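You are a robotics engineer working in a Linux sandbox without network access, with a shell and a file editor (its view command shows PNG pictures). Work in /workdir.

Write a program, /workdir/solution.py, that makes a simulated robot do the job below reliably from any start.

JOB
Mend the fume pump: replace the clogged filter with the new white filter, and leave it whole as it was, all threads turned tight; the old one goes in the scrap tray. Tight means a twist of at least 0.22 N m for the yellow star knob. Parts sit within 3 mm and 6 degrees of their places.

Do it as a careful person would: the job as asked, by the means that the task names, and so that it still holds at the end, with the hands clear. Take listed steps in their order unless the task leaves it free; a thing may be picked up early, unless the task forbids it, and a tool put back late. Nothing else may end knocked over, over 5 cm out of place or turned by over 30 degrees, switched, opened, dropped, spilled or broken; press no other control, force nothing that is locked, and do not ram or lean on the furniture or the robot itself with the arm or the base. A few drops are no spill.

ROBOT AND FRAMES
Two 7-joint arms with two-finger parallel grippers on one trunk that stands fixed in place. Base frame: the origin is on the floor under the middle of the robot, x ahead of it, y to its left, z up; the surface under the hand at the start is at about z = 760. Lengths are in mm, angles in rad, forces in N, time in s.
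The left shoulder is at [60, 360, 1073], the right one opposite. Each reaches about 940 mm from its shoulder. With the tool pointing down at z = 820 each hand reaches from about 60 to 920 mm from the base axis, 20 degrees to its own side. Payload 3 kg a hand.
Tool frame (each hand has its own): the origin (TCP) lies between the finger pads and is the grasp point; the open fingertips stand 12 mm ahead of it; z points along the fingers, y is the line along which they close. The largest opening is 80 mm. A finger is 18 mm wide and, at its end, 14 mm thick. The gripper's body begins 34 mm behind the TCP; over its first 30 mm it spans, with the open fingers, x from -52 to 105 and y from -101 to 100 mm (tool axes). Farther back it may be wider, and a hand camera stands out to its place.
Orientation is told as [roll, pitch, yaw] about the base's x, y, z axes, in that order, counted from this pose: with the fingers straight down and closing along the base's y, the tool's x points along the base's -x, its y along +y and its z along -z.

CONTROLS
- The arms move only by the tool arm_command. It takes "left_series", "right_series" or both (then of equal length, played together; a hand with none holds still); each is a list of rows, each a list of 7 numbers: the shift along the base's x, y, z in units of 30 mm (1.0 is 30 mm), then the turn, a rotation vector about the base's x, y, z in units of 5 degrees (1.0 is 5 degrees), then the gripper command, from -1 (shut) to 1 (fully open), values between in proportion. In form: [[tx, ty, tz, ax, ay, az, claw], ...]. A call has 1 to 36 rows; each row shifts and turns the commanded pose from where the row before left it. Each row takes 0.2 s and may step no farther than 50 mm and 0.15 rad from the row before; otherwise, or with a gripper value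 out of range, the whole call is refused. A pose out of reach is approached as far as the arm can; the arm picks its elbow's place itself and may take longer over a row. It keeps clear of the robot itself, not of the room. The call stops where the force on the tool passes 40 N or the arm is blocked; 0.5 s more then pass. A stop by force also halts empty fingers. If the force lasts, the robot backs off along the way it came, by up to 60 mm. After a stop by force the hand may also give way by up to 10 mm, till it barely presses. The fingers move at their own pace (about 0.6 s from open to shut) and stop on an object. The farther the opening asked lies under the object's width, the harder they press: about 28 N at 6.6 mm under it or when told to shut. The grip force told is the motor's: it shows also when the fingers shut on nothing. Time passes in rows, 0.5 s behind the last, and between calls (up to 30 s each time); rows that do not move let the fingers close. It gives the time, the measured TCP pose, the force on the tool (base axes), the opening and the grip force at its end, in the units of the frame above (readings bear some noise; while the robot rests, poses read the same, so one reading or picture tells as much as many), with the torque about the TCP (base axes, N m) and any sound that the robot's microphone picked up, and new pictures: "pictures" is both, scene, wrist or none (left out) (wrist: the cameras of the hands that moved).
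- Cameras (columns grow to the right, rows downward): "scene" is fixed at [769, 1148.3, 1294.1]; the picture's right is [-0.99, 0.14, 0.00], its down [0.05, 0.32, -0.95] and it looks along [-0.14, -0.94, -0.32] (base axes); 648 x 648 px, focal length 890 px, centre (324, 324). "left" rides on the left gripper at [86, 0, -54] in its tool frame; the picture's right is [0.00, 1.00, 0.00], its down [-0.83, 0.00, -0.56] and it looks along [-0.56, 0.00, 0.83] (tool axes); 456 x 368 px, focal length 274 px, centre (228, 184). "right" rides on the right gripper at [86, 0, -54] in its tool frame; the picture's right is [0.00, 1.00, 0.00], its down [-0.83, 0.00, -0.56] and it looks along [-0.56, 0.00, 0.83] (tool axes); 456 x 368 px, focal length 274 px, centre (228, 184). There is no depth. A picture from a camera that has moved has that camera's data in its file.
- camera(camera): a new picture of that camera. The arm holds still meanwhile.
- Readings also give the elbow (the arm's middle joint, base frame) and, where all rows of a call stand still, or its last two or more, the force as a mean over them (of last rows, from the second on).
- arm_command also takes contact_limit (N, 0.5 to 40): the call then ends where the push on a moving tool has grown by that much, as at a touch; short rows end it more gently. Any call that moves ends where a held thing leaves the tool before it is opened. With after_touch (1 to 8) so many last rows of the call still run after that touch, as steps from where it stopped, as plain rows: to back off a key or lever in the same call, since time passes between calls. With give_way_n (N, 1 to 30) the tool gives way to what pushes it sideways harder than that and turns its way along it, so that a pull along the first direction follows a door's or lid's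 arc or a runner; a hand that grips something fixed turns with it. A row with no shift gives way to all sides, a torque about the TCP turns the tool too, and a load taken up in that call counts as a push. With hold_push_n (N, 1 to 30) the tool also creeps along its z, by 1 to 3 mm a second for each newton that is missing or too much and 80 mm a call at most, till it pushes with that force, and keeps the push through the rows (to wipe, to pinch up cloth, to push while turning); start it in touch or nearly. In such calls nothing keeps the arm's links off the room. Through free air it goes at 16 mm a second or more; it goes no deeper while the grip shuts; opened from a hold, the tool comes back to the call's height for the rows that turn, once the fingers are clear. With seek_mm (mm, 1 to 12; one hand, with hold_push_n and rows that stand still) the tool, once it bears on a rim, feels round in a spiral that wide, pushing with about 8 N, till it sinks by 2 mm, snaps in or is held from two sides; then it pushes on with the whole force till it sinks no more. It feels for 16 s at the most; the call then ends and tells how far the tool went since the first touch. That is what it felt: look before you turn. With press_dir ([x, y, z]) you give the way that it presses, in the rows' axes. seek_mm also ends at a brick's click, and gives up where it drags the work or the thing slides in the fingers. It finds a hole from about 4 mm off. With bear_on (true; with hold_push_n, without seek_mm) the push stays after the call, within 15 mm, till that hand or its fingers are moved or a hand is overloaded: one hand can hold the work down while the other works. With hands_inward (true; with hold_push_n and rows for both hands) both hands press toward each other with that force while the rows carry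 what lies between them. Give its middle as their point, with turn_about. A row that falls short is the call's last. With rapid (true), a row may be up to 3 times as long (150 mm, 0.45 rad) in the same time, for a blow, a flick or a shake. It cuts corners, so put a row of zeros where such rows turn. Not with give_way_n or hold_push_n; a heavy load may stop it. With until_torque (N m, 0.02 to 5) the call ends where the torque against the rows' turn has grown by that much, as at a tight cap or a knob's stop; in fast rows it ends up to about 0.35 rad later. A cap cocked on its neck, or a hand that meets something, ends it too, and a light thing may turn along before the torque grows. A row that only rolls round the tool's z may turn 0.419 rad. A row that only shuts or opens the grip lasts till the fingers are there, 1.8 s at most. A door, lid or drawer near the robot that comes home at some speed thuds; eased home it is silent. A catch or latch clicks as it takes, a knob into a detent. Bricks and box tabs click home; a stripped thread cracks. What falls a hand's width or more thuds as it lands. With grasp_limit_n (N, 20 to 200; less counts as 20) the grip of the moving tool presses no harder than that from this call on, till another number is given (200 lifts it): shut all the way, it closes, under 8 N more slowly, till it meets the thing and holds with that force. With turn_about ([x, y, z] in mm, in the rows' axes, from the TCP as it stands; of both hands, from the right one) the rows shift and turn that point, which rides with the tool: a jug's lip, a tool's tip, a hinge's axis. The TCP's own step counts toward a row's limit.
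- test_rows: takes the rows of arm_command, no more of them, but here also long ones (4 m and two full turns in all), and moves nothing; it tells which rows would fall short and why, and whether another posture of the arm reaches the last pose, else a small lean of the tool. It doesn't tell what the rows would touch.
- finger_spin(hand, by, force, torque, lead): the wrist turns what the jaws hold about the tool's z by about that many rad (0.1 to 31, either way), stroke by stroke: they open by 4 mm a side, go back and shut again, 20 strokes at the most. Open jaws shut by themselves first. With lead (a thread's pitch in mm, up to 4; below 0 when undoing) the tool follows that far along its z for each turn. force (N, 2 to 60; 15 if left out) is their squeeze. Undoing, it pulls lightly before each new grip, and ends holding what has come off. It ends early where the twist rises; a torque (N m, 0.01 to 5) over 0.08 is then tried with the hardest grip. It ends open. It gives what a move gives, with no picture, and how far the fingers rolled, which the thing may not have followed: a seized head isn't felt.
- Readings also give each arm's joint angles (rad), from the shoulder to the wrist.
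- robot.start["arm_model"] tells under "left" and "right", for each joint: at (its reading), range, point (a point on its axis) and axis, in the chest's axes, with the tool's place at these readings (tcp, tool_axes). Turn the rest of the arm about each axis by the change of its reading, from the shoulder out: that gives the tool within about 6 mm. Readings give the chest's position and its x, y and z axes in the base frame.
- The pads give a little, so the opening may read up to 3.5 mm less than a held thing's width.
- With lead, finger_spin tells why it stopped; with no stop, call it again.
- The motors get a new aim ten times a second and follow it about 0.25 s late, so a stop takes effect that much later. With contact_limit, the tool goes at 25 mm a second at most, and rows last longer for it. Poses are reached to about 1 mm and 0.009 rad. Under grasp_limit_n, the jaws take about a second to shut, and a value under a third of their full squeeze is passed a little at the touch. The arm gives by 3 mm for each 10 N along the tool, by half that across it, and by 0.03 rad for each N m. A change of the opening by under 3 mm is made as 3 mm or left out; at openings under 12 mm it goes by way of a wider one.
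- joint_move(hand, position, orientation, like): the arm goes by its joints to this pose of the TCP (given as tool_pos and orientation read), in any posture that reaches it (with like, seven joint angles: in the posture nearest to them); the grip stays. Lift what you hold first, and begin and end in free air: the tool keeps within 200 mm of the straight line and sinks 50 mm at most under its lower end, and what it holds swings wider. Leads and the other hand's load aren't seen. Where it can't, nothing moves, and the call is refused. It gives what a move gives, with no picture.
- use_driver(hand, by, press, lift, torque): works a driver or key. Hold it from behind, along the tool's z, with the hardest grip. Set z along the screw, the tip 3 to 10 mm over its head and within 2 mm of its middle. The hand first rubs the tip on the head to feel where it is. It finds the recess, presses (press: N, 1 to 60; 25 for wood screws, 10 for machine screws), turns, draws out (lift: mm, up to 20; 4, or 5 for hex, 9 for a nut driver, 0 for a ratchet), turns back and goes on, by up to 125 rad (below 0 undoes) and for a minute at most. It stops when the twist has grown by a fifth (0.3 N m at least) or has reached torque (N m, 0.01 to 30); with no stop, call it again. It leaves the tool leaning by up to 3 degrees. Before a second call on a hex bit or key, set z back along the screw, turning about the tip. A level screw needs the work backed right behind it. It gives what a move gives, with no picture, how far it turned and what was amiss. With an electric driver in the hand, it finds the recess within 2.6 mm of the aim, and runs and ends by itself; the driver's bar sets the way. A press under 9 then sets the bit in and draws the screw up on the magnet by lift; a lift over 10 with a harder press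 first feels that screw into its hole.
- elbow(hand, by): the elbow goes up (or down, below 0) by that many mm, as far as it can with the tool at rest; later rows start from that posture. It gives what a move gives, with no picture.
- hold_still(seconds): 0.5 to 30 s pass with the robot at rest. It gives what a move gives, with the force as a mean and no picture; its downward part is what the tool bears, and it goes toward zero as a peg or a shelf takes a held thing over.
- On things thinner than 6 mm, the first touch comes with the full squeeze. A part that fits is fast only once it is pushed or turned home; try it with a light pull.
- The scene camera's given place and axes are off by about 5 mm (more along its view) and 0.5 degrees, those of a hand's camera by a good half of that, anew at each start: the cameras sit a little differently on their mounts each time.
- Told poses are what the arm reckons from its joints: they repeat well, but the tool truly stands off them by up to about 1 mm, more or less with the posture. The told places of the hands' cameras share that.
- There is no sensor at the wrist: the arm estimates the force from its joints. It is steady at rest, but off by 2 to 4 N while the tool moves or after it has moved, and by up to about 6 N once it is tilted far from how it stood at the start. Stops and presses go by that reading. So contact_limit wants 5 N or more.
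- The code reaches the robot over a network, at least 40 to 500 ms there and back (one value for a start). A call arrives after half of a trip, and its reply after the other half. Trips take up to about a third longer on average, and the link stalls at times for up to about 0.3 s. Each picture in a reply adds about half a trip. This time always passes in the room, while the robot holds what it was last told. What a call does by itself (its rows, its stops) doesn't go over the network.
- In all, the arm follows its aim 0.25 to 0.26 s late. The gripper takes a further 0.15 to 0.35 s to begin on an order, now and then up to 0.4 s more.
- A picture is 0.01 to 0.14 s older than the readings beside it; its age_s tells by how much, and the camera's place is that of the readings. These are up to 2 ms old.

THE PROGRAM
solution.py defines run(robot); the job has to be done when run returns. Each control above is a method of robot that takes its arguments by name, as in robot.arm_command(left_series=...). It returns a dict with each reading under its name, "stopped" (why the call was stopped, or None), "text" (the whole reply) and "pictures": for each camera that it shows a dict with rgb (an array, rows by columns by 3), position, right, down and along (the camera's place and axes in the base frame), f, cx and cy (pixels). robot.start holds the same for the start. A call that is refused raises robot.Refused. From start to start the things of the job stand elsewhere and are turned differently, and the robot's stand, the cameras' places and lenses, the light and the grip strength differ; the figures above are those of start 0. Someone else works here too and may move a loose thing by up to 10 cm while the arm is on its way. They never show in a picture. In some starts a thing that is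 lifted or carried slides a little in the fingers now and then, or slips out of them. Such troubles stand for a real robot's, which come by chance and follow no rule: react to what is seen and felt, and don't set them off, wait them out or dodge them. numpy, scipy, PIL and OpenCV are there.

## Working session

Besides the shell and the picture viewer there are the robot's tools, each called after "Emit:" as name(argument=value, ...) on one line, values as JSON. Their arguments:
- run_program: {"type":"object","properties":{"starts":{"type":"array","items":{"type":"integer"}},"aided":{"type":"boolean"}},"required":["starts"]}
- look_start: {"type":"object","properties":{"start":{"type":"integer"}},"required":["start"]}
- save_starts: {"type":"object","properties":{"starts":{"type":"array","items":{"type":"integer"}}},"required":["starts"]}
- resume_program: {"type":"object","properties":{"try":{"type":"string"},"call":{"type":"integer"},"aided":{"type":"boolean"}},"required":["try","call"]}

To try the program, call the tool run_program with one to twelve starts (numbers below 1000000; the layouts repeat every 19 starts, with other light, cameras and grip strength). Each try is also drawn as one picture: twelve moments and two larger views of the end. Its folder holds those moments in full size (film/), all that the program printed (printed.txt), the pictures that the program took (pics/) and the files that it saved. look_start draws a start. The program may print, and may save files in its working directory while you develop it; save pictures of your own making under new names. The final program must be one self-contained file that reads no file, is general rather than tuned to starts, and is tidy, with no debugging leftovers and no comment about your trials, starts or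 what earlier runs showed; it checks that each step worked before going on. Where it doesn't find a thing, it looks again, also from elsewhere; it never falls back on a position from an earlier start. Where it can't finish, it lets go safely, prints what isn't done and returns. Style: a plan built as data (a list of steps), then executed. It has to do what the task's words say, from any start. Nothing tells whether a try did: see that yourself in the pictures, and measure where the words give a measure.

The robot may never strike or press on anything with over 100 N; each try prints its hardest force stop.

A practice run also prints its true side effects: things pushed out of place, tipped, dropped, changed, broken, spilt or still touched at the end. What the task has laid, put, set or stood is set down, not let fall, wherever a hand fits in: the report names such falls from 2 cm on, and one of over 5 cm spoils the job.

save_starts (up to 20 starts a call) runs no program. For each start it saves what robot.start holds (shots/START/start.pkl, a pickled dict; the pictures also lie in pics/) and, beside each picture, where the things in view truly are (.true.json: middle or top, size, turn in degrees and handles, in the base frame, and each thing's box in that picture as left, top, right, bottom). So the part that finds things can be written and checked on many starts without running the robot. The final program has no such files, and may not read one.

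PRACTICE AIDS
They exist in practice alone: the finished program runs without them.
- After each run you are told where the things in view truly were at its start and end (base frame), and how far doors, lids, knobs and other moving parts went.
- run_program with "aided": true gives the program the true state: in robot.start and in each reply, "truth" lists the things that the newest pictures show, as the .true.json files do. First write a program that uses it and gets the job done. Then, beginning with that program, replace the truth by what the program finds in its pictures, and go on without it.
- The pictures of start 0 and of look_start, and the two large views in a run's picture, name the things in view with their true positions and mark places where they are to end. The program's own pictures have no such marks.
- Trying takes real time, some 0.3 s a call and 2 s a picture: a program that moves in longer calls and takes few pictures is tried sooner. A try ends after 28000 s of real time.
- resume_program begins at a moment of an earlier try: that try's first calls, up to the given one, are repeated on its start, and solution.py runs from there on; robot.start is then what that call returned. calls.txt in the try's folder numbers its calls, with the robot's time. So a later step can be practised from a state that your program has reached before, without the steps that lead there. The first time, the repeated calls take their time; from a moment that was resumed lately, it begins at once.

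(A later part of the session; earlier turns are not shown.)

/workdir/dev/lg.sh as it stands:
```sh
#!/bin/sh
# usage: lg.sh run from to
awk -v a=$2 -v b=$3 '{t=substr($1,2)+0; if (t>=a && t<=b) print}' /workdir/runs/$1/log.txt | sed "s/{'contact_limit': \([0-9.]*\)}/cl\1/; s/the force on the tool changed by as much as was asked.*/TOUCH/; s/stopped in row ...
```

```bash
cd /workdir/dev; ./lg.sh 008_start19 440 620 190
```

```text
[442.8 #201] r 25 [714.4,-4.7,943.9] [ 0.2 0.2 -161.6] F [1.1,1.5,0.9] T 0.05 gap 30.7 
[444.3 #202] r 5 cl6.0 [715.3,-5.8,933.4] [ -0.1 0.1 -161.5] F [0.6,1.4,-4.4] T 0.06 gap 30.7 row4 TOUCH
[445.5 #203] r 3 cl6.0 [715.1,-4.9,935.8] [ 0. 0.2 -161.4] F [2.5,-1.2,0.0] T 0.06 gap 30.7 row3 TOUCH
[450.9 #204] r 2 {'hold_push_n': 8,'seek_mm': 4,'press_dir': [0,0,-1]} [714.7,-5.8,933.5] [ 0. 0.7 -161.4] F [5.2,1.9,-0.5] T -0.02 gap 30.7 row2 it sank and bears again,or is held from two 
[452.1 #205] r 3 cl6.0 [714.8,-5.7,933.3] [ 0. 0.4 -161.4] F [1.7,0.0,-0.4] T -0.03 gap 30.7 row3 TOUCH
[453.4 #206] r 3 cl6.0 [714.9,-5.7,933.3] [ -0.2 0.1 -161.4] F [3.7,1.1,1.2] T 0.0 gap 30.7 row3 TOUCH
[459.8 #207] r 2 {'hold_push_n': 8,'seek_mm': 4,'press_dir': [0,0,-1]} [717.0,-7.7,933.4] [ 0.4 -0.2 -161.7] F [0.7,-2.1,2.2] T -0.06 gap 30.7 row2 it sank and bears again,or is held from tw
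[461.0 #208] r 3 cl6.0 [717.0,-7.9,933.3] [ -0.1 0.1 -161.7] F [1.5,-1.2,0.4] T -0.12 gap 30.7 row3 TOUCH
[462.2 #209] r 3 cl6.0 [717.0,-7.9,933.3] [ -0.1 0.1 -161.7] F [2.0,-0.7,0.6] T -0.11 gap 30.7 row3 TOUCH
[467.6 #210] r 2 {'hold_push_n': 8,'seek_mm': 4,'press_dir': [0,0,-1]} [716.5,-9.1,933.4] [ -0.2 0.8 -161.1] F [5.2,-0.4,1.9] T -0.03 gap 30.7 row2 it sank and bears again,or is held from tw
[467.6 #210] PRINT screw the knob on tight: the knob does not go down the stud
[467.6 #210] STEP screw the knob on tight
[468.7 #211] r 2 cl10 [716.2,-8.8,941.6] [ -0.2 0.8 -161.1] F [1.0,1.0,1.7] T -0.1 gap 30.7 
[474.3 #212] r 25 [730.0,12.0,952.5] [ 0.2 -0.1 29.5] F [0.7,1.2,1.6] T -0.03 gap 30.7 
[475.2 #213] pic 40 right [730.0,11.8,952.4] gap 30.7
[475.2 #213] seek_held knob [731.6 13.6 933.3] head -151 tilt 3.0 r=0.82 (0.5s) TRUE [730.0,13.0,935.0] yaw -91.0 tilt 0
[475.2 #213] seek_near fume pump [716.7 -8. 835.5] head -10 tilt 0.0 r=0.69 (0.0s) TRUE [722.0,27.0,836.0] yaw -100.0 tilt 0
[482.1 #214] r 27 [718.7,-6.7,951.0] [ 0.2 3.1 -161.7] F [2.5,0.0,0.7] T -0.02 gap 30.7 
[483.7 #215] r 5 cl6.0 [718.3,-6.7,939.0] [ -0.1 2.7 -161.7] F [1.6,-0.9,2.2] T 0.03 gap 30.7 row5 TOUCH
[485.0 #216] r 2 cl6.0 [718.2,-6.7,938.9] [ -0.1 2.7 -161.7] F [2.1,0.1,1.8] T 0.07 gap 30.7 row2 TOUCH
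[493.0 #217] r 33 {'until_torque': 0.25} [713.6,-7.4,939.2] [ 0. 2.8 -41.7] F [2.1,0.3,-1.5] T 0.01 gap 30.7 
[495.7 #218] r 10 cl6 [714.3,-7.5,953.0] [ 0. 2.8 -42.1] F [2.7,-1.2,-0.5] T -0.16 gap 30.7 
[495.7 #218] PRINT screw the knob on tight: the knob has not caught the thread
[495.7 #218] STEP screw the knob on tight
[498.4 #219] r 10 [726.5,6.7,960.4] [-0.1 2.9 28.6] F [1.2,-0.6,0.3] T -0.14 gap 30.7 
[499.2 #220] pic 41 right [726.4,6.6,960.2] gap 30.7
[499.2 #220] seek_held knob [727.1 7.4 941.4] head -153 tilt 0.3 r=0.82 (0.6s) TRUE [726.0,7.0,943.0] yaw -91.0 tilt 3
[499.2 #220] seek_near fume pump [716.7 -8.5 835.5] head -10 tilt 0.0 r=0.68 (0.0s) TRUE [722.0,27.0,836.0] yaw -100.0 tilt 0
[505.8 #221] r 25 [716.9,-7.2,951.3] [ 0.3 2.8 -161.8] F [-0.3,1.6,1.4] T -0.17 gap 30.7 
[507.4 #222] r 5 cl6.0 [717.5,-7.9,938.9] [ -0.3 2.6 -161.9] F [3.5,-0.3,0.1] T -0.04 gap 30.7 row5 TOUCH
[508.6 #223] r 2 cl6.0 [717.5,-8.1,938.7] [ -0.1 2.5 -162. ] F [1.8,-0.1,1.2] T -0.04 gap 30.7 row2 TOUCH
[517.9 #224] r 33 {'until_torque': 0.25} [716.1,-6.4,939.2] [ 0.4 2.5 -41.3] F [3.1,-2.3,0.4] T 0.01 gap 30.7 row33 TORQUE
[520.6 #225] r 10 cl6 [715.9,-6.8,952.9] [ 0.4 2.5 -41.2] F [3.3,1.1,0.0] T -0.03 gap 30.7 
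[520.6 #225] PRINT screw the knob on tight: the knob has not caught the thread
[520.6 #225] STEP screw the knob on tight
[523.3 #226] r 10 [727.5,6.4,960.2] [-0.4 2.6 28.5] F [1.0,-1.5,0.9] T -0.07 gap 30.4 
[524.2 #227] pic 42 right [727.3,6.4,960.1] gap 30.4
[524.2 #227] seek_held knob [726.9 6.8 939.3] head -152 tilt 2.2 r=0.85 (0.6s) TRUE [727.0,6.0,939.0] yaw -92.0 tilt 3
[524.2 #227] seek_near fume pump [716.9 -8.1 835.5] head -10 tilt 0.0 r=0.68 (0.0s) TRUE [722.0,27.0,836.0] yaw -100.0 tilt 0
[530.6 #228] r 25 [717.7,-7.0,953.7] [ 0.1 0.4 -161.9] F [-0.1,1.5,0.9] T -0.09 gap 30.4 
[532.4 #229] r 6 cl6.0 [717.4,-8.2,941.6] [ 0.1 0.4 -161.5] F [0.6,0.3,2.7] T 0.05 gap 30.4 row5 TOUCH
[533.7 #230] r 3 cl6.0 [717.3,-8.0,941.5] [ 0.3 0.3 -161.5] F [0.2,-2.1,2.6] T 0.06 gap 30.4 row3 TOUCH
[539.5 #231] r 2 {'hold_push_n': 8,'seek_mm': 4,'press_dir': [0,0,-1]} [717.1,-9.1,938.4] [ -0.3 1.1 -161.9] F [4.1,0.1,1.5] T 0.03 gap 30.4 row2 it sank and bears again,or is held from two 
[540.7 #232] r 2 cl6.0 [717.2,-9.1,938.3] [ -0.2 0.8 -161.9] F [3.2,0.3,1.3] T 0.05 gap 30.4 row2 TOUCH
[542.0 #233] r 33 {'until_torque': 0.25} [717.3,-9.1,938.3] [ 0.1 0.1 -169.7] F [4.2,-1.0,1.2] T 0.07 gap 30.4 row4 TORQUE
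[543.5 #234] r 10 cl6 [717.3,-9.1,938.3] [ 0.1 0.1 -169.6] F [3.1,-0.7,-0.5] T 0.06 gap 30.4 row4 TOUCH
[544.4 #235] r 1 cl6.0 [717.3,-9.1,938.3] [ 0.1 0.1 -169.6] F [3.6,-0.5,0.7] T 0.06 gap 30.4 
[545.7 #236] r 1 [717.4,-9.1,938.4] [ 0.1 0.1 -169.6] F [4.1,-0.3,1.1] T 0.02 gap 48.3 
[546.6 #237] r 1 [716.8,-7.8,929.0] [ 0.1 0.1 -169.6] F [1.2,-0.1,0.7] T -0.03 gap 48.3 
[547.4 #238] r 1 [716.8,-9.0,929.1] [ 0.1 0.1 -169.6] F [0.7,-0.8,-0.5] T 0.03 gap 48.3 
[548.7 #239] r 1 [716.9,-9.3,929.1] [ 0.1 0.1 -169.6] F [1.1,-1.8,-0.9] T -0.01 gap 30.9 
[549.8 #240] r 12 {'until_torque': 0.2} [716.9,-9.4,929.1] [ 0.1 0. -172.6] F [0.0,-1.1,0.5] T -0.03 gap 30.9 row3 TORQUE
[550.9 #241] r 2 [716.9,-9.4,929.1] [ 0.1 0. -175.8] F [0.3,-3.6,1.0] T 0.04 gap 30.9 
[552.0 #242] r 2 [716.9,-9.3,929.1] [ 0.1 0. -178.7] F [-2.1,-7.4,1.3] T 0.0 gap 30.9 
[553.0 #243] r 2 [716.9,-9.4,929.1] [ 0. 0. 178.2] F [-1.3,-6.7,-1.1] T -0.08 gap 30.9 
[554.1 #244] r 2 [717.0,-9.1,929.3] [ 0.2 0. 175.2] F [-2.2,-8.7,2.7] T -0.05 gap 30.9 
[555.2 #245] r 2 [717.0,-9.1,929.2] [ 0.2 0.1 172.3] F [-0.8,-9.1,2.9] T 0.05 gap 30.9 
[556.3 #246] r 2 [717.0,-8.2,929.8] [ 0.4 0.1 169.1] F [-1.2,-11.0,2.1] T 0.06 gap 30.9 
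[557.4 #247] r 2 [715.1,-7.6,929.4] [ -0.2 0. 166.1] F [-3.7,-11.5,4.3] T 0.06 gap 30.9 
[558.4 #248] r 2 [715.3,-7.5,929.6] [ -0.1 -0.1 163.1] F [-5.9,-10.7,3.2] T 0.06 gap 30.9 
[559.6 #249] r 2 [715.3,-7.2,929.7] [ 0. 0. 160.2] F [-3.8,-11.8,0.8] T 0.07 gap 30.9 
[560.6 #250] r 2 [715.7,-7.3,929.6] [ 0.1 -0.1 157.2] F [-5.4,-9.7,2.2] T 0.04 gap 30.9 
[561.7 #251] r 2 [716.2,-7.7,929.5] [ -0.1 -0.2 154.3] F [-6.5,-9.2,3.2] T -0.03 gap 30.9 
[562.8 #252] r 2 [717.9,-8.1,929.3] [ -0.2 0.1 151. ] F [-6.0,-10.1,3.6] T -0.03 gap 30.9 
[563.9 #253] r 2 [717.9,-8.4,929.1] [ -0.3 0.1 148.3] F [0.2,-7.2,2.4] T -0.04 gap 30.9 
[564.9 #254] r 2 [717.8,-8.4,929.1] [ -0.2 0.1 145.1] F [5.4,-7.9,1.6] T -0.12 gap 30.9 
[566.0 #255] r 2 [717.0,-8.1,929.1] [ -0.2 0. 142.2] F [4.0,-8.7,3.4] T -0.06 gap 30.9 
[567.1 #256] r 2 [717.0,-8.1,929.1] [ -0.1 0. 139. ] F [1.4,-7.1,1.9] T 0.02 gap 30.9 
[568.2 #257] r 2 [716.6,-8.1,929.1] [ -0.1 0. 136.2] F [2.4,-8.3,0.8] T 0.06 gap 30.9 
[569.3 #258] r 2 [716.6,-8.1,929.1] [ -0.1 0. 133.3] F [2.2,-9.2,-0.4] T -0.06 gap 30.9 
[570.4 #259] r 2 [716.6,-7.8,929.3] [ 0. 0. 130.3] F [1.6,-7.9,0.3] T -0.06 gap 30.9 
[571.4 #260] r 2 [716.5,-8.1,929.1] [ 0. -0.1 127.1] F [1.5,-9.9,1.6] T -0.01 gap 30.9 
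[572.9 #261] r 1 [716.5,-8.2,929.2] [ -0.1 -0.1 127. ] F [1.0,-1.6,1.4] T -0.02 gap 47.9 
[573.8 #262] r 1 [714.4,-4.3,928.8] [ 0.6 -0.1 127.1] F [2.3,-0.8,1.0] T -0.19 gap 47.9 
[575.2 #263] r 4 [716.7,-8.2,928.4] [ 0.1 -0.1 -172.2] F [2.3,-0.2,0.2] T -0.07 gap 47.9 
[577.0 #264] r 1 [717.0,-8.1,928.4] [ 0.2 -0.2 -172.9] F [-2.1,-1.4,2.2] T -0.13 gap 30.9 
[578.4 #265] r 11 {'until_torque': 0.2} [716.9,-8.5,928.3] [ 0. -0.1 161.6] F [2.1,-0.9,-0.2] T 0.01 gap 30.9 row3 TORQUE
[579.6 #266] r 2 [716.9,-8.5,928.3] [ 0.1 -0.1 158.7] F [3.1,0.5,-0.2] T -0.02 gap 30.9 
[580.7 #267] r 2 [716.9,-8.5,928.3] [ 0.1 -0.1 155.8] F [2.6,-2.6,-0.7] T 0.02 gap 30.9 
[581.7 #268] r 2 [716.9,-8.5,928.3] [ 0. 0. 152.9] F [-0.1,-3.5,0.5] T 0.02 gap 30.9 
[582.8 #269] r 2 [716.8,-8.6,928.3] [ 0. 0.1 149.9] F [0.9,-2.1,1.4] T 0.07 gap 30.9 
[583.9 #270] r 2 [716.8,-8.6,928.3] [ 0. 0. 146.8] F [0.4,-3.9,0.4] T 0.04 gap 30.9 
[585.0 #271] r 2 [716.8,-8.6,928.3] [ 0. 0.1 143.8] F [0.7,-3.9,1.7] T 0.01 gap 30.9 
[586.0 #272] r 2 [716.8,-8.7,928.3] [ 0. 0. 140.7] F [0.5,-8.5,3.4] T 0.03 gap 30.9 
[587.1 #273] r 2 [716.7,-8.7,928.3] [ 0. 0. 137.8] F [1.1,-8.2,0.8] T -0.01 gap 30.9 
[588.2 #274] r 2 [716.8,-8.6,928.4] [ 0.1 0.1 134.6] F [0.0,-9.3,2.3] T 0.0 gap 30.9 
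[589.3 #275] r 2 [716.5,-8.5,928.2] [ 0. 0. 131.6] F [0.2,-8.9,1.7] T -0.06 gap 30.9 
[590.4 #276] r 2 [716.5,-8.5,928.1] [ 0. 0. 128.7] F [-0.3,-8.7,1.3] T -0.02 gap 30.9 
[591.4 #277] r 2 [716.6,-8.1,928.4] [ 0.1 0.1 125.8] F [-2.9,-9.9,2.0] T 0.06 gap 30.9 
[592.7 #278] r 2 [716.8,-8.0,928.5] [ 0.1 0.2 122.9] F [-1.8,-11.4,2.6] T -0.01 gap 30.9 
[593.8 #279] r 2 [716.8,-8.5,928.2] [ 0.1 0. 119.5] F [-5.8,-9.7,1.7] T 0.02 gap 30.9 
[594.9 #280] r 2 [717.4,-8.7,928.2] [ -0.2 0. 116.8] F [0.3,-9.5,1.7] T 0.03 gap 30.9 
[596.0 #281] r 2 [717.4,-8.6,928.3] [ -0.1 0.1 113.6] F [1.1,-9.4,0.7] T -0.07 gap 30.9 
[597.0 #282] r 2 [717.3,-8.7,928.2] [ -0.2 0. 110.4] F [3.0,-9.6,1.0] T -0.06 gap 30.9 
[598.1 #283] r 2 [714.9,-6.2,928.5] [ 0.1 0. 107.6] F [-6.3,-9.7,2.1] T -0.05 gap 30.9 
[599.2 #284] r 2 [715.0,-6.2,928.5] [ 0.1 0. 104.8] F [-5.7,-10.5,2.7] T -0.01 gap 30.9 
[600.3 #285] r 2 [715.2,-6.4,928.5] [ 0.1 0. 101.8] F [-6.1,-11.0,2.3] T -0.05 gap 30.9 
[602.4 #286] r 1 [714.8,-7.0,928.2] [ 0. -0.1 101.9] F [1.8,0.7,0.9] T -0.12 gap 47.9 
[603.5 #287] r 1 [717.7,-3.2,929.0] [ -0.5 -0.3 101.8] F [1.6,0.7,-0.9] T -0.05 gap 47.9 
[605.6 #288] r 7 [717.1,-8.7,928.5] [ 0.1 -0.3 -138. ] F [2.0,0.1,0.9] T -0.1 gap 47.9 
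[607.4 #289] r 1 [715.2,-6.3,928.8] [ 0.3 0. -138.3] F [-1.0,3.5,2.1] T 0.0 gap 30.9 
[608.6 #290] r 36 {'until_torque': 0.2} [715.0,-6.3,928.7] [ 0.4 0. -143.1] F [-2.3,-0.1,0.6] T 0.0 gap 30.9 row3 TORQUE
[609.7 #291] r 2 [714.9,-6.3,928.7] [ 0.4 0. -146. ] F [-1.2,0.8,2.4] T -0.11 gap 30.9 
[610.8 #292] r 2 [715.2,-6.3,928.7] [ 0.3 -0.1 -149.3] F [-1.8,0.5,1.9] T 0.02 gap 30.9 
[611.8 #293] r 2 [715.2,-6.3,928.8] [ 0. -0.3 -152.2] F [-1.2,0.0,2.1] T -0.06 gap 30.9 
[612.9 #294] r 2 [715.6,-6.4,928.9] [ -0.2 -0.4 -155.1] F [-2.4,-1.3,1.7] T 0.01 gap 30.9 
[614.0 #295] r 2 [715.3,-6.3,928.8] [ -0.1 -0.3 -158.3] F [-5.3,-0.4,3.0] T -0.03 gap 30.9 
[615.1 #296] r 2 [715.0,-6.3,928.8] [ 0. -0.3 -161.3] F [-4.7,-1.6,0.2] T 0.03 gap 30.9 
[616.2 #297] r 2 [715.3,-6.3,928.8] [ -0.1 -0.3 -164.2] F [-3.9,-2.1,2.6] T 0.01 gap 30.9 
[617.2 #298] r 2 [715.2,-6.3,928.8] [ 0. -0.3 -167.2] F [-4.3,-1.7,1.9] T 0.06 gap 30.9 
[618.3 #299] r 2 [715.2,-6.3,928.8] [ 0. -0.3 -170.3] F [-4.0,-2.3,1.6] T -0.01 gap 30.9 
[619.4 #300] r 2 [715.6,-6.4,928.9] [ -0.1 -0.4 -173.2] F [-4.7,-2.0,0.9] T -0.02 gap 30.9 
```

```bash
cd /workdir/dev; cat lib0.py; cat e5.py; ls ../runs
```

```text
import numpy as np, pickle, json
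from scipy.spatial.transform import Rotation as Rot
R0 = np.diag([-1.0, 1.0, -1.0])
def rpy2R(o): return Rot.from_euler('xyz', o).as_matrix() @ R0
def tool(yaw=0.0, lean=0.0):
    return Rot.from_euler('z', yaw, degrees=True).as_matrix() @ Rot.from_euler('y', -lean, degrees=True).as_matrix() @ R0
SH = {'left': np.array([60, 360, 1073.]), 'right': np.array([60, -360, 1073.])}
class Bot:
    def __init__(s, robot):
        s.r = robot; s.st = dict(robot.start); s.grip = {h: (robot.start[h+'_finger_gap']/40-1 if s.st[h+'_grip_force']<3 else -1.0) for h in ('left','right')}; s.truth = {}
        s.grip = {h: float(np.clip(g,-1,1)) for h,g in s.grip.items()}
        s.log = []
        s.take(robot.start)
    def take(s, r):
        s.st.update(r); s.last = r
        t = r.get('truth')
        if t:
            if isinstance(t, dict): t = t.get('things', t)
            for x in t: s.truth[x['name']] = x
        if r.get('pictures'): s.log.append(dict(r))
        return r
    def pos(s, h): return np.array(s.st[h + '_tool_pos'], float)
    def R(s, h): return rpy2R(s.st[h + '_orientation'])
    def yaw(s, h):
        d = s.pos(h) - SH[h]; az = np.arctan2(d[1], d[0]); q7 = s.st[h + '_joint angles'][6]
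        est = az - q7 + 0.2 if h == 'right' else az + q7 - 0.2
        y = s.st[h + '_orientation'][2]
        return np.degrees(y + 2*np.pi*np.round((est - y)/(2*np.pi)))
    def show(s, h, tag=''):
        st = s.st
        print(f"[{st['time_s']:.1f}] {tag} {h[0]} p={st[h+'_tool_pos']} o={st[h+'_orientation']} F={st[h+'_force']} Tz={st[h+'_ft_torque'][2]} gap={st[h+'_finger_gap']} gf={st[h+'_grip_force']} q={np.round(st[h+'_joint angles'],2).tolist()} {s.last.get('stopped') or ''} {s.last['text'].split('chest axes')[1].split(']]')[1].strip() if 'chest axes' in s.last['text'] else ''}")
    def move(s, h, p=None, yaw=None, lean=None, gap=None, step=45.0, pics='none', hold=0, **kw):
        p0, Ra, y0 = s.pos(h), s.R(h), s.yaw(h)
        l0 = -np.degrees(s.st[h + '_orientation'][1])
        p = p0 if p is None else np.array(p, float)
        yaw = y0 if yaw is None else yaw; lean = l0 if lean is None else lean
        if gap is not None: s.grip[h] = float(np.clip(gap / 40 - 1, -1, 1))
        d = p - p0
        n = int(max(1, np.ceil(np.linalg.norm(d) / step), np.ceil(np.hypot(yaw - y0, lean - l0) / 7.5)))
        rows = []; Rp = Ra
        for i in range(1, n + 1):
            Rn = tool(y0 + (yaw - y0) * i / n, l0 + (lean - l0) * i / n)
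            w = Rot.from_matrix(Rn @ Rp.T).as_rotvec()
            if np.linalg.norm(w) > 0.149: w *= 0.149/np.linalg.norm(w)
            Rp = Rot.from_rotvec(w).as_matrix() @ Rp
            rows.append(list(d / n / 30) + list(np.degrees(w) / 5) + [s.grip[h]])
        rows += [[0]*6+[s.grip[h]]]*hold
        return s.rows(h, rows, pics, **kw)
    def rows(s, h, rows, pics='none', **kw):
        rows = [[float(x) for x in r] for r in rows]
        for i in range(0, len(rows), 36):
            r = s.take(s.r.arm_command(**{h + '_series': rows[i:i + 36]}, pictures=pics if i + 36 >= len(rows) else 'none', **kw))
            if r['stopped']: break
        return r
    def roll(s, h, deg, dz=0.0, rate=23.0, **kw):
        n = int(np.ceil(abs(deg) / rate)); z = -s.R(h)[:, 2]
        return s.rows(h, [list(z*dz/n/30) + list(z*deg/n/5) + [s.grip[h]]]*n, **kw)
    def jaws(s, h, gap, **kw):
        s.grip[h] = float(np.clip(gap / 40 - 1, -1, 1))
        return s.take(s.r.arm_command(**{h + '_series': [[0]*6+[s.grip[h]]]}, pictures='none', **kw))
    def pic(s, c): return s.take(s.r.camera(camera=c))
    def tr(s, *names):
        for n in names:
            t = s.truth.get(n, {}); print('   TRUE', n, t.get('centre'), 'yaw', t.get('yaw'), 'tilt', t.get('tilt'), t.get('foot_top_z'))
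    def save(s, name='log.pkl'):
        pickle.dump(s.log, open(name, 'wb'))
KNOB = 'yellow star knob'
def run(robot):
    import sys
    b = Bot(robot)
    old = sys.stdout; sys.stdout = open('log.txt', 'w')
    try: go(b, robot)
    finally: sys.stdout.close(); sys.stdout = old
def go(b, robot):
    h = 'right'
    def S(tag):
        st = b.st
        print(f"[{st['time_s']:.1f}] {tag} p={st[h+'_tool_pos']} yaw={b.yaw(h):.1f} F={st[h+'_force']} T={st[h+'_ft_torque']} gap={st[h+'_finger_gap']} gf={st[h+'_grip_force']} {b.last['text'].split('chest axes')[1].split(']]')[1].strip()[:200]}")
    def T():
        b.pic(h); t = b.truth[KNOB]; print('     true', t['centre'], t['yaw'], b.truth['fume pump']['centre'], b.truth['fume pump']['yaw'])
    print(robot.test_rows(right_series=[[10,0,0,0,0,0,-1],[10,0,0,0,0,0,-1]]))
    print(robot.test_rows(right_series=[[1,0,0,0,0,0,-1]]))
    for i in range(8):
        b.jaws(h, 46); b.roll(h, 240); b.jaws(h, 0); S('grip')
        r = b.roll(h, -240, -0.67, until_torque=0.2); S('stroke'); T()
        if r['stopped']: break
    b.take(robot.hold_still(seconds=1)); S('still')
    b.jaws(h, 46); S('open'); T()
    b.roll(h, 60); b.jaws(h, 0); S('grip'); T()
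    for i in range(10):
        b.roll(h, -3); S('step')
        if i % 3 == 0: T()
        if abs(b.st[h + '_ft_torque'][2]) > 0.55: break
    T()
    b.jaws(h, 46); S('open'); T(); b.jaws(h, 0); S('grip')
    for i in range(12):
        b.roll(h, 2); S('undo')
        if i % 3 == 0: T()
    b.roll(h, 60); S('undo'); T()
    b.take(robot.finger_spin(hand=h, by=4.0, force=20, lead=1.0, torque=0.35)); S('spin'); T()
    b.jaws(h, 0); S('grip')
    for i in range(10):
        b.roll(h, 2); S('undo')
    T()
002_start3
003_start3
004_start3
005_start1
005_start10
005_start12
005_start14
005_start5
005_start9
006_start3
007_start19
007_start22
007_start28
007_start29
007_start33
007_start43
008_start19
008_start22
```

```bash
cd /workdir/runs; for d in 002_start3 003_start3 004_start3 006_start3; do echo == $d; ls $d; grep -i -h "spin" $d/calls.txt | cut -c1-200; grep -i -h "spin" $d/printed.txt $d/log.txt 2>/dev/null | cut -c1-420; done; cat ../dev/e3.py | head -80
```

```text
== 002_start3
calls.txt
film
film.png
pics
printed.txt
solution.py
10 27.9 s finger_spin
12 48.2 s finger_spin
14 78.1 s finger_spin
16 109.8 s finger_spin
18 141.5 s finger_spin
20 172.4 s finger_spin
22 193.1 s finger_spin
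24 223.8 s finger_spin
[27.9] spin right p=[585.0, 19.6, 925.0] o=[-0.004, 0.002, 2.997] F=[-0.5, 0.5, 0.2] T=[-0.14, -0.03, 0.11] gap=54.3 gf=0.0 q=[-0.045, 0.609, 0.766, 1.798, -0.511, 0.941, -2.058] stop=None
[48.2] spin right p=[585.3, 20.2, 925.7] o=[-0.005, -0.003, -2.379] F=[0.3, -0.6, 0.4] T=[0.2, -0.01, 0.05] gap=54.5 gf=0.1 q=[-0.14, 0.675, 0.89, 1.78, -0.614, 0.993, -2.908] stop=None
[78.1] spin right p=[584.5, 19.3, 926.5] o=[0.009, -0.01, -2.511] F=[0.1, -0.6, 0.2] T=[0.16, 0.06, 0.08] gap=54.5 gf=0.1 q=[-0.098, 0.646, 0.84, 1.782, -0.576, 0.99, -2.794] stop=None
[109.8] spin right p=[584.6, 19.4, 926.8] o=[0.01, -0.012, -2.646] F=[-0.2, 0.6, 0.3] T=[-0.13, -0.03, -0.09] gap=54.5 gf=0.0 q=[-0.061, 0.625, 0.796, 1.78, -0.539, 0.981, -2.681] stop=None
[141.5] spin right p=[585.4, 20.2, 927.3] o=[0.012, -0.01, -2.78] F=[-0.2, -0.7, 0.7] T=[0.12, -0.12, 0.11] gap=54.5 gf=0.3 q=[-0.028, 0.607, 0.756, 1.778, -0.506, 0.972, -2.564] stop=None
[172.4] spin right p=[585.1, 20.2, 927.7] o=[0.031, -0.011, -2.914] F=[0.3, 0.4, 0.0] T=[-0.01, -0.02, 0.15] gap=54.5 gf=0.2 q=[0.01, 0.593, 0.714, 1.773, -0.487, 0.979, -2.438] stop=None
[193.1] spin right p=[585.0, 20.0, 927.9] o=[0.028, -0.033, -2.0] F=[-0.7, -0.2, -0.3] T=[0.04, -0.11, 0.06] gap=54.5 gf=0.1 q=[-0.091, 0.653, 0.848, 1.77, -0.616, 1.016, -3.278] stop=None
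[223.8] spin right p=[584.9, 20.0, 928.9] o=[0.045, -0.028, -2.133] F=[-0.7, 0.7, -0.7] T=[-0.09, -0.05, -0.04] gap=54.5 gf=0.0 q=[-0.063, 0.63, 0.813, 1.775, -0.597, 1.002, -3.152] stop=None
== 003_start3
calls.txt
film
film.png
pics
printed.txt
solution.py
10 27.9 s finger_spin
12 48.2 s finger_spin
14 78.1 s finger_spin
16 109.8 s finger_spin
18 141.5 s finger_spin
20 172.4 s finger_spin
22 193.1 s finger_spin
24 223.8 s finger_spin
27 291.3 s finger_spin
29 310.1 s finger_spin
[291.3] spin right p=[584.8, 19.2, 928.7] o=[0.014, -0.004, -1.684] F=[-0.4, 0.7, 0.2] T=[-0.06, 0.03, 0.1] gap=52.8 gf=0.0 q=[-0.312, 0.869, 1.159, 1.766, -0.901, 1.131, -3.452] stop=None
[310.1] spin right p=[584.4, 19.9, 934.0] o=[0.017, 0.0, -1.862] F=[-0.6, 0.6, -0.8] T=[0.01, -0.18, 0.1] gap=33.6 gf=18.1 q=[-0.269, 0.789, 1.084, 1.772, -0.806, 1.084, -3.318] stop=it has come off its thread and is still held
== 004_start3
calls.txt
film
film.png
log.pkl
pics
printed.txt
solution.py
10 27.9 s finger_spin
12 48.2 s finger_spin
14 78.1 s finger_spin
16 109.8 s finger_spin
18 141.5 s finger_spin
20 172.4 s finger_spin
22 193.1 s finger_spin
24 223.8 s finger_spin
27 291.3 s finger_spin
29 310.1 s finger_spin
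== 006_start3
calls.txt
film
film.png
log.txt
pics
printed.txt
solution.py
10 27.9 s finger_spin
12 48.2 s finger_spin
14 78.1 s finger_spin
16 109.8 s finger_spin
18 141.5 s finger_spin
20 172.4 s finger_spin
22 193.1 s finger_spin
24 223.8 s finger_spin
27 291.3 s finger_spin
29 310.1 s finger_spin
216 653.6 s finger_spin
[653.6] spin p=[584.4, 20.0, 919.1] yaw=129.8 F=[0.1, 0.1, 0.0] T=[0.0, -0.1, -0.05] gap=48.1 gf=0.0 fingers rolled: 1.536
KNOB, COVER, DISC, OLD, NEW = 'yellow star knob', 'clear cover', 'clamp disc', 'clogged filter', 'white filter'
def run(robot):
    b = Bot(robot)
    try: go(b, robot)
    finally: b.save()
def go(b, robot):
    h = 'right'
    P = np.array([585., 20, 0]); Z = lambda z: np.array([0, 0, z], float)
    def at(xy, z): return np.array([xy[0], xy[1], z], float)
    def down(h, xy, z, yaw, lean, name, limit=6):
        b.move(h, at(xy, z), yaw, lean, step=4, contact_limit=limit, pics='wrist'); b.show(h, 'down'); b.tr(name)
    def pick(h, xy, z, yaw, lean, gap, name, high):
        b.move(h, at(xy, high), yaw, lean, gap=gap, pics='wrist'); b.show(h, 'over ' + name); b.tr(name)
        b.move(h, at(xy, z + 25), yaw, lean, pics='wrist')
        down(h, xy, z, yaw, lean, name, 10)
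        b.jaws(h, 0); b.show(h, 'shut')
        b.move(h, at(xy, z + 15), yaw, lean, step=8, pics='wrist'); b.show(h, 'lift'); b.tr(name)
        b.move(h, at(xy, high), yaw, lean, step=25, pics='wrist'); b.show(h, 'up'); b.tr(name)
    def put(h, xy, z, yaw, lean, gap, name, high):
        b.move(h, at(xy, high), yaw, lean, pics='wrist'); b.show(h, 'carry ' + name); b.tr(name)
        b.move(h, at(xy, z + 10), yaw, lean, pics='wrist')
        down(h, xy, z - 5, yaw, lean, name)
        b.jaws(h, gap); b.show(h, 'open')
        b.move(h, at(xy, z + 50), yaw, lean, pics='wrist'); b.tr(name)
    K, C, D = (600, -380), (620, -190), (520, -250)
    b.move(h, at(P, 960), None, 0, pics='wrist'); b.show(h, 'knob up')
    b.roll(h, 0 - b.yaw(h)); b.show(h, 'rolled')
    put(h, K, 782, 0, 0, 60, KNOB, 960)
    b.move(h, at(K, 960), 0, 0, pics='wrist')
    pick(h, P, 903, 20, 0, 60, COVER, 1005)
    b.move(h, at(C, 1005), 0, 0)
    put(h, C, 843, 0, 0, 60, COVER, 900)
    b.move(h, at(C, 960), 0, 0, pics='wrist')
    pick(h, P, 886.5, 20, 0, 50, DISC, 945)
    put(h, D, 776.5, 0, 0, 50, DISC, 945)
    b.move(h, at(D, 900), 0, 0, pics='wrist')
    b.move(h, at((480, -200), 900), 0, 0, pics='wrist')
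    g = 'left'
    pick(g, P, 872, -30, 30, 80, OLD, 975)
    put(g, (615, 265), 872 - 64, 0, 30, 80, OLD, 975)
    b.move(g, (500, 300, 1000), 0, 0, pics='both')
    N = (489, -95)
    pick(h, N, 874 - 66, 30, 30, 80, NEW, 975)
    b.move(h, at(P, 975), 30, 30, pics='wrist'); b.tr(NEW)
    b.move(h, at(P, 930), 30, 30, step=15, contact_limit=8, pics='wrist'); b.show(h, 'in'); b.tr(NEW)
    down(h, P, 868, 30, 30, NEW)
    b.jaws(h, 80); b.move(h, at(P, 950), 30, 30, pics='wrist'); b.tr(NEW)
    b.move(h, at(D, 950), 0, 0)
    pick(h, D, 776.5, 0, 0, 50, DISC, 945)
    b.move(h, at(P, 945), 20, 0, pics='wrist'); b.tr(DISC)
    b.move(h, at(P, 932), 20, 0, pics='wrist')
    down(h, P, 883, 20, 0, DISC)
    if b.pos(h)[2] > 892:
        b.rows(h, [[0]*6+[-1]]*2, hold_push_n=8, seek_mm=5); b.show(h, 'seek')
        down(h, b.pos(h), 883, 20, 0, DISC)
    b.jaws(h, 50); b.move(h, at(P, 960), 20, 0, pics='wrist'); b.tr(DISC)
    b.move(h, at(C, 960), 0, 0)
    pick(h, C, 843, 0, 0, 60, COVER, 1005)
    b.move(h, at(P, 1005), 20, 0, pics='wrist'); b.tr(COVER)
    b.move(h, at(P, 935), 20, 0, step=15, contact_limit=8, pics='wrist'); b.show(h, 'in'); b.tr(COVER)
    down(h, P, 899, 20, 0, COVER)
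    if b.pos(h)[2] > 906:
        b.rows(h, [[0]*6+[-1]]*2, hold_push_n=8, seek_mm=5); b.show(h, 'seek')
        down(h, b.pos(h), 899, 20, 0, COVER)
    b.jaws(h, 60); b.move(h, at(P, 960), 20, 0, pics='wrist'); b.tr(COVER)
    b.move(h, at(K, 960), 0, 0)
    pick(h, K, 782, 0, 0, 60, KNOB, 960)
    b.move(h, at(P, 960), 20, 0, pics='wrist'); b.tr(KNOB)
    b.roll(h, 255 - b.yaw(h)); b.show(h, 'rolled')
    b.move(h, at(P, 938), 255, 0, pics='wrist'); b.show(h, 'over')
    down(h, P, 922, 255, 0, KNOB)
    for i in range(2):
        b.roll(h, -300, -0.83, until_torque=0.3); b.show(h, 'stroke'); b.pic('scene'); b.tr(KNOB)
        b.move(h, b.pos(h) + Z(4), step=2, contact_limit=6); b.show(h, 'pull'); b.pic('scene'); b.tr(KNOB)
        if i == 0:
            b.move(h, at(P, 922), None, 0, step=2, contact_limit=5); b.show(h, 'back')
            b.jaws(h, 48); b.show(h, 'open')
            b.roll(h, 300); b.show(h, 'return'); b.pic('scene'); b.tr(KNOB)
            b.jaws(h, 0); b.show(h, 'shut')
```

```bash
cd /workdir/dev; ./lg.sh 008_start19 0 175 170
```

```text
[0.0 #0] STEP find the pump
[1.7 #1] l 5 [470.2,400.3,1090.1] [-0.2 0. -0.1] F [0.4,-1.4,0.2] T -0.01 gap 80.0 
[3.1 #2] r 4 [582.5,-114.8,1090.7] [-0.2 0.1 25.1] F [2.1,-0.4,3.3] T 0.04 gap 80.0 
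[4.0 #3] pic 0 right [582.4,-115.9,1089.5] gap 80.0
[4.0 #3] seek_wide fume pump [740.2 23.5 835.5] head 0 tilt 0.0 r=0.66 (0.3s) TRUE [735.0,57.0,836.0] yaw -90.0 tilt 0
[9.8 #4] r 24 [697.8,61.8,984.1] [ 0.2 14.9 -162.2] F [0.5,-1.4,1.4] T -0.05 gap 80.0 
[10.7 #5] pic 1 right [697.7,61.8,984.0] gap 80.0
[10.7 #5] seek_near fume pump None r=0.00 (0.0s) TRUE [735.0,57.0,836.0] yaw -90.0 tilt 0
[15.8 #6] r 21 [710.7,47.4,1009.1] [-0.1 -5.9 48. ] F [0.1,2.3,2.3] T -0.05 gap 80.0 
[16.7 #7] pic 2 right [711.0,47.4,1009.3] gap 80.0
[16.7 #7] seek_near fume pump [738.1 24.5 835.5] head 0 tilt 0.0 r=0.71 (0.0s) TRUE [735.0,57.0,836.0] yaw -90.0 tilt 0
[19.7 #8] r 11 [719.1,81.0,974.5] [ 0. -6.1 -27.4] F [2.4,-0.5,-0.9] T 0.04 gap 80.0 
[20.6 #9] pic 3 right [719.1,81.0,974.9] gap 80.0
[20.6 #9] seek_near fume pump [739.5 19.3 835.5] head -0 tilt 0.0 r=0.69 (0.1s) TRUE [735.0,57.0,836.0] yaw -90.0 tilt 0
[26.3 #10] r 23 [707.6,94.3,1021.6] [ 0. 15.3 142.7] F [1.1,1.7,1.7] T -0.11 gap 80.0 
[27.1 #11] pic 4 right [707.4,94.5,1021.2] gap 80.0
[27.1 #11] seek_near fume pump [732.5 21.7 835.5] head -0 tilt 0.0 r=0.58 (0.0s) TRUE [735.0,57.0,836.0] yaw -90.0 tilt 0
[27.1 #11] CAL [0.61,-1.1,-4.24,0.31,-0.28,-0.19] [735.9 20.7 760. ] -0.0 [0.94,0.93,0.86] TRUE [735.0,20.0,877.0] yaw -90.0 tilt 0
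[27.1 #11] STEP find the scrap tray
[32.1 #12] r 20 [469.3,-399.4,1089.3] [ 0.2 -0.2 -0.1] F [3.2,0.4,-0.2] T -0.07 gap 80.0 
[34.1 #13] l 6 [652.8,263.5,1089.9] [ 0.2 0.2 -9.2] F [-0.1,-0.1,-1.9] T -0.08 gap 80.0 
[35.0 #14] pic 5 left [651.9,264.2,1090.1] gap 80.0
[35.0 #14] seek_wide scrap tray [767.7 270.9 770. ] head -0 tilt 0.0 r=0.86 (0.4s) TRUE [765.0,265.0,770.0] yaw -90.0 tilt 0
[35.0 #14] STEP find the new filter
[37.6 #15] l 6 [469.6,399.3,1090.4] [0.1 0. 0.1] F [0.1,-1.4,-0.4] T -0.05 gap 80.0 
[39.8 #16] r 7 [653.3,-227.2,1090.4] [-0.2 0. 12.6] F [0.9,-3.2,1.9] T -0.04 gap 80.0 
[40.6 #17] pic 6 right [653.4,-227.9,1090.0] gap 80.0
[40.6 #17] seek_wide white filter [ 681.6 -155.5 781.6] head 0 tilt 0.0 r=0.86 (0.4s) TRUE [681.0,-156.0,782.0] yaw 121.0 tilt 0
[40.6 #17] STEP find free room on the bench
[42.7 #18] r 4 [650.5,-376.7,1090.5] [ 0.2 -0.3 -1.4] F [3.5,1.4,1.3] T -0.19 gap 80.0 
[43.6 #19] pic 7 right [650.6,-376.8,1090.1] gap 80.0
[43.6 #19] STEP unscrew the knob
[46.7 #20] r 11 [736.9,20.6,967.4] [ 0. 0.2 -0.3] F [2.7,1.1,1.9] T -0.08 gap 58.0 
[47.6 #21] pic 8 right [737.0,20.3,967.8] gap 58.0
[47.6 #21] seek_near fume pump [736.2 20.7 835.5] head 0 tilt 0.0 r=0.72 (0.0s) TRUE [735.0,57.0,836.0] yaw -90.0 tilt 0
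[47.6 #21] seek_near knob [735.2 20.8 911.7] head 28 tilt 0.0 r=0.70 (0.3s) TRUE [735.0,20.0,912.0] yaw -90.0 tilt 0
[49.5 #22] r 4 [736.2,20.7,952.9] [ 0. 0.3 29.1] F [2.2,0.2,1.3] T -0.03 gap 58.0 
[51.8 #23] r 8 cl8 [736.2,20.6,923.8] [ 0. -0.1 28.1] F [0.6,-0.1,1.6] T 0.07 gap 58.0 
[53.5 #24] r 1 [736.3,20.3,923.8] [ 0. -0.1 28.2] F [1.0,-0.8,0.3] T 0.08 gap 30.9 
[56.0 #25] r 9 [735.7,19.0,924.3] [ 0. -0.2 -160.5] F [-2.2,-5.5,1.6] T -0.01 gap 30.9 
[57.7 #26] r 1 [735.5,19.0,924.2] [ -0.1 -0.1 -160.6] F [3.4,-0.2,0.6] T -0.09 gap 47.9 
[58.6 #27] r 1 [736.0,23.0,923.7] [ -0.1 -0.1 -160.9] F [1.8,-0.2,1.3] T 0.01 gap 47.9 
[61.7 #28] r 12 [736.0,20.3,922.9] [ 0.5 0.2 -41.1] F [4.1,1.0,0.4] T 0.02 gap 47.9 
[63.5 #29] r 1 [735.5,20.1,923.3] [ 0.5 0.1 -40.7] F [-0.3,0.3,0.5] T -0.01 gap 30.9 
[66.7 #30] r 12 [738.9,18.0,923.9] [ 0.1 0. -160.5] F [3.1,-4.6,-0.3] T -0.07 gap 30.9 
[68.4 #31] r 1 [738.9,17.9,923.9] [ 0.1 0.1 -160.6] F [1.7,0.3,0.5] T -0.12 gap 47.9 
[69.2 #32] r 1 [733.7,23.3,924.6] [ -0.2 -0.4 -160.6] F [2.8,0.3,-0.3] T -0.01 gap 47.9 
[72.3 #33] r 12 [736.2,21.0,924.0] [ 0. 0.3 -40.8] F [1.0,0.0,0.1] T 0.03 gap 47.9 
[74.1 #34] r 1 [736.1,19.2,924.8] [ -0.1 0.2 -40.6] F [-2.8,-5.1,1.3] T 0.04 gap 30.7 
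[77.1 #35] r 12 [738.8,16.4,925.3] [ 0.4 -0.1 -160.6] F [4.8,-9.6,0.8] T 0.02 gap 30.9 
[78.8 #36] r 1 [738.7,16.6,925.8] [ 0.3 -0.1 -160.7] F [1.0,0.7,0.4] T -0.03 gap 47.9 
[79.7 #37] r 1 [734.5,23.8,924.2] [ 0. 0.1 -160.3] F [6.4,-4.1,0.3] T -0.11 gap 48.7 
[82.8 #38] r 12 [734.3,23.9,924.7] [ -0.2 -0.1 -40.8] F [1.8,2.3,1.7] T -0.09 gap 47.9 
[84.7 #39] r 1 [734.3,21.0,926.7] [ -0.4 -0.2 -40.9] F [-5.3,-5.9,6.6] T -0.19 gap 31.9 
[92.1 #40] r 34 [741.9,16.6,927.9] [ 0.9 0.1 -160.7] F [7.9,-14.3,6.5] T 0.12 gap 30.9 
[94.4 #41] r 1 [742.0,13.3,925.9] [ 0.3 0.1 -160.6] F [0.6,0.3,2.0] T 0.04 gap 47.9 
[95.2 #42] r 1 [736.0,24.6,927.7] [ 0.2 0.1 -160.4] F [6.9,-15.1,6.8] T 0.09 gap 50.2 
[98.3 #43] r 12 [733.8,26.1,928.9] [ -0.5 -0.5 -41.1] F [5.7,-3.4,4.9] T 0.05 gap 47.7 
[99.8 #44] r 1 [733.0,29.5,924.3] [ -0.3 -0.2 -41. ] F [6.8,3.4,0.5] T 0.01 gap 0.0 
[99.8 #44] PRINT unscrew the knob: the fingers did not get hold of the knob
[101.9 #45] r 1 [733.9,33.1,930.1] [ -0.2 -0.4 -41.3] F [8.1,9.0,7.8] T -0.09 gap 78.1 
[102.8 #46] r 1 [731.7,31.1,945.3] [ 0.4 -0.2 -41.3] F [5.8,6.5,-3.5] T -0.24 gap 78.8 
[102.8 #46] STEP unscrew the knob
[104.2 #47] r 1 [735.7,17.7,972.8] [ -0.8 0. -39.4] F [1.4,1.9,0.6] T 0.04 gap 57.8 
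[105.1 #48] pic 9 right [735.7,17.7,972.6] gap 57.8
[105.1 #48] seek_near fume pump None r=0.00 (0.0s) TRUE [716.0,30.0,836.0] yaw -95.0 tilt 0
[105.1 #48] seek_near knob None r=0.00 (0.0s) TRUE [713.0,-7.0,915.0] yaw -102.0 tilt 0
[107.9 #49] r 10 [661.7,-20.9,1089.7] [ 0.3 0.2 29.7] F [3.3,-1.5,1.0] T -0.02 gap 57.8 
[108.8 #50] pic 10 right [662.0,-20.8,1089.8] gap 57.8
[108.8 #50] seek_wide fume pump [713.7 -6.3 835.5] head -5 tilt 0.0 r=0.74 (0.3s) TRUE [716.0,30.0,836.0] yaw -95.0 tilt 0
[110.6 #51] r 4 [713.8,-6.2,971.1] [ 0.1 -0.2 14.5] F [1.2,-0.8,-0.9] T -0.05 gap 57.8 
[111.5 #52] pic 11 right [713.6,-6.6,970.7] gap 57.8
[111.5 #52] seek_near fume pump [713.7 -6.5 835.5] head -5 tilt 0.0 r=0.73 (0.0s) TRUE [716.0,30.0,836.0] yaw -95.0 tilt 0
[111.5 #52] seek_near knob [713.3 -6.6 914.5] head -163 tilt 0.0 r=0.73 (0.3s) TRUE [713.0,-7.0,915.0] yaw -102.0 tilt 0
[112.8 #53] r 1 [713.6,-6.9,955.8] [-0.2 -0.1 16.9] F [-0.2,0.8,-0.4] T 0.04 gap 57.8 
[115.1 #54] r 8 cl8 [713.7,-5.6,925.3] [-0.3 0. 16.8] F [2.0,-0.4,-0.6] T 0.03 gap 57.8 
[116.9 #55] r 1 [713.9,-6.8,924.7] [-0.2 0.3 16.8] F [1.9,-4.5,0.4] T 0.09 gap 30.9 
[119.3 #56] r 9 [713.7,-8.0,925.4] [ 0.2 0.1 -161.8] F [-0.8,-8.1,1.6] T -0.01 gap 30.9 
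[121.1 #57] r 1 [713.8,-7.8,925.3] [ 0.1 0.2 -161.6] F [0.7,-0.2,1.8] T -0.04 gap 47.9 
[122.0 #58] r 1 [713.8,-4.4,927.0] [ 0.2 -0.4 -161.6] F [0.4,1.2,-1.8] T -0.01 gap 47.9 
[125.0 #59] r 12 [713.4,-6.6,927.3] [ -0.2 0.1 -42.3] F [0.5,-0.5,0.6] T 0.05 gap 47.9 
[126.8 #60] r 1 [712.9,-6.4,927.2] [ -0.1 0.2 -42.1] F [1.3,-2.0,-0.5] T -0.02 gap 30.7 
[130.0 #61] r 12 [715.8,-8.0,927.8] [ 0. 0.2 -161.6] F [2.8,-4.2,-1.7] T 0.08 gap 30.7 
[131.7 #62] r 1 [715.8,-8.0,927.7] [ 0. 0.2 -161.4] F [0.8,-0.6,-1.3] T 0.11 gap 47.7 
[132.6 #63] r 1 [711.9,-4.8,927.6] [ 0.2 -0.5 -161.5] F [-0.6,0.2,1.7] T 0.03 gap 47.7 
[135.7 #64] r 12 [714.6,-6.1,927.4] [ -0.2 0.1 -42.1] F [3.3,-0.3,0.4] T 0.06 gap 47.7 
[137.6 #65] r 1 [712.9,-7.4,927.4] [ -0.4 0.1 -41.5] F [-2.4,-4.9,0.2] T -0.03 gap 30.9 
[140.7 #66] r 12 [715.8,-8.3,927.8] [ 0.1 0.1 -161.5] F [1.0,-6.0,0.6] T 0.01 gap 30.9 
[142.4 #67] r 1 [715.8,-8.4,927.8] [ 0.1 0.1 -161.5] F [0.2,-0.2,1.6] T -0.05 gap 47.9 
[143.3 #68] r 1 [712.4,-3.3,928.7] [ 0.1 0.1 -161.5] F [1.7,-0.1,0.9] T -0.07 gap 47.9 
[146.4 #69] r 12 [714.3,-6.2,928.9] [ -0.1 -0.2 -41.9] F [0.4,-0.7,0.0] T 0.01 gap 47.9 
[148.4 #70] r 1 [713.0,-8.3,928.5] [ -0.1 -0.2 -41.6] F [-1.6,-4.3,1.1] T -0.06 gap 30.7 
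[155.8 #71] r 34 [716.8,-9.5,930.0] [ 0.4 -0.2 -162. ] F [5.8,-11.8,3.8] T 0.05 gap 30.7 
[157.9 #72] r 1 [717.5,-10.6,929.1] [ 0.1 -0.3 -162.1] F [2.5,0.2,-0.5] T 0.01 gap 47.7 
[158.8 #73] r 1 [711.7,-2.9,928.3] [ 0.6 0.1 -161.8] F [6.6,-7.7,2.0] T 0.03 gap 49.1 
[162.1 #74] r 12 [711.0,-1.8,928.9] [ -0.4 0.1 -41.6] F [0.9,0.6,0.7] T -0.02 gap 47.7 
[164.3 #75] r 1 [711.0,-5.1,928.7] [ -0.5 -0.1 -42. ] F [-2.6,-5.8,1.9] T -0.2 gap 31.7 
[171.7 #76] r 34 [720.0,-10.0,929.6] [ 0.6 -0.2 -161.5] F [5.7,-13.8,5.5] T 0.18 gap 31.1 
[173.2 #77] r 10 cl6 [716.1,-9.2,928.4] [ 0.3 -0.7 -161.1] F [-0.5,-0.2,-2.1] T 0.01 gap 31.1 row4 TOUCH
[174.6 #78] r 3 cl6.0 [719.7,-11.5,928.2] [ 0.2 -0.7 -161.4] F [5.0,-2.6,-0.3] T 0.06 gap 31.1 row3 TOUCH
```

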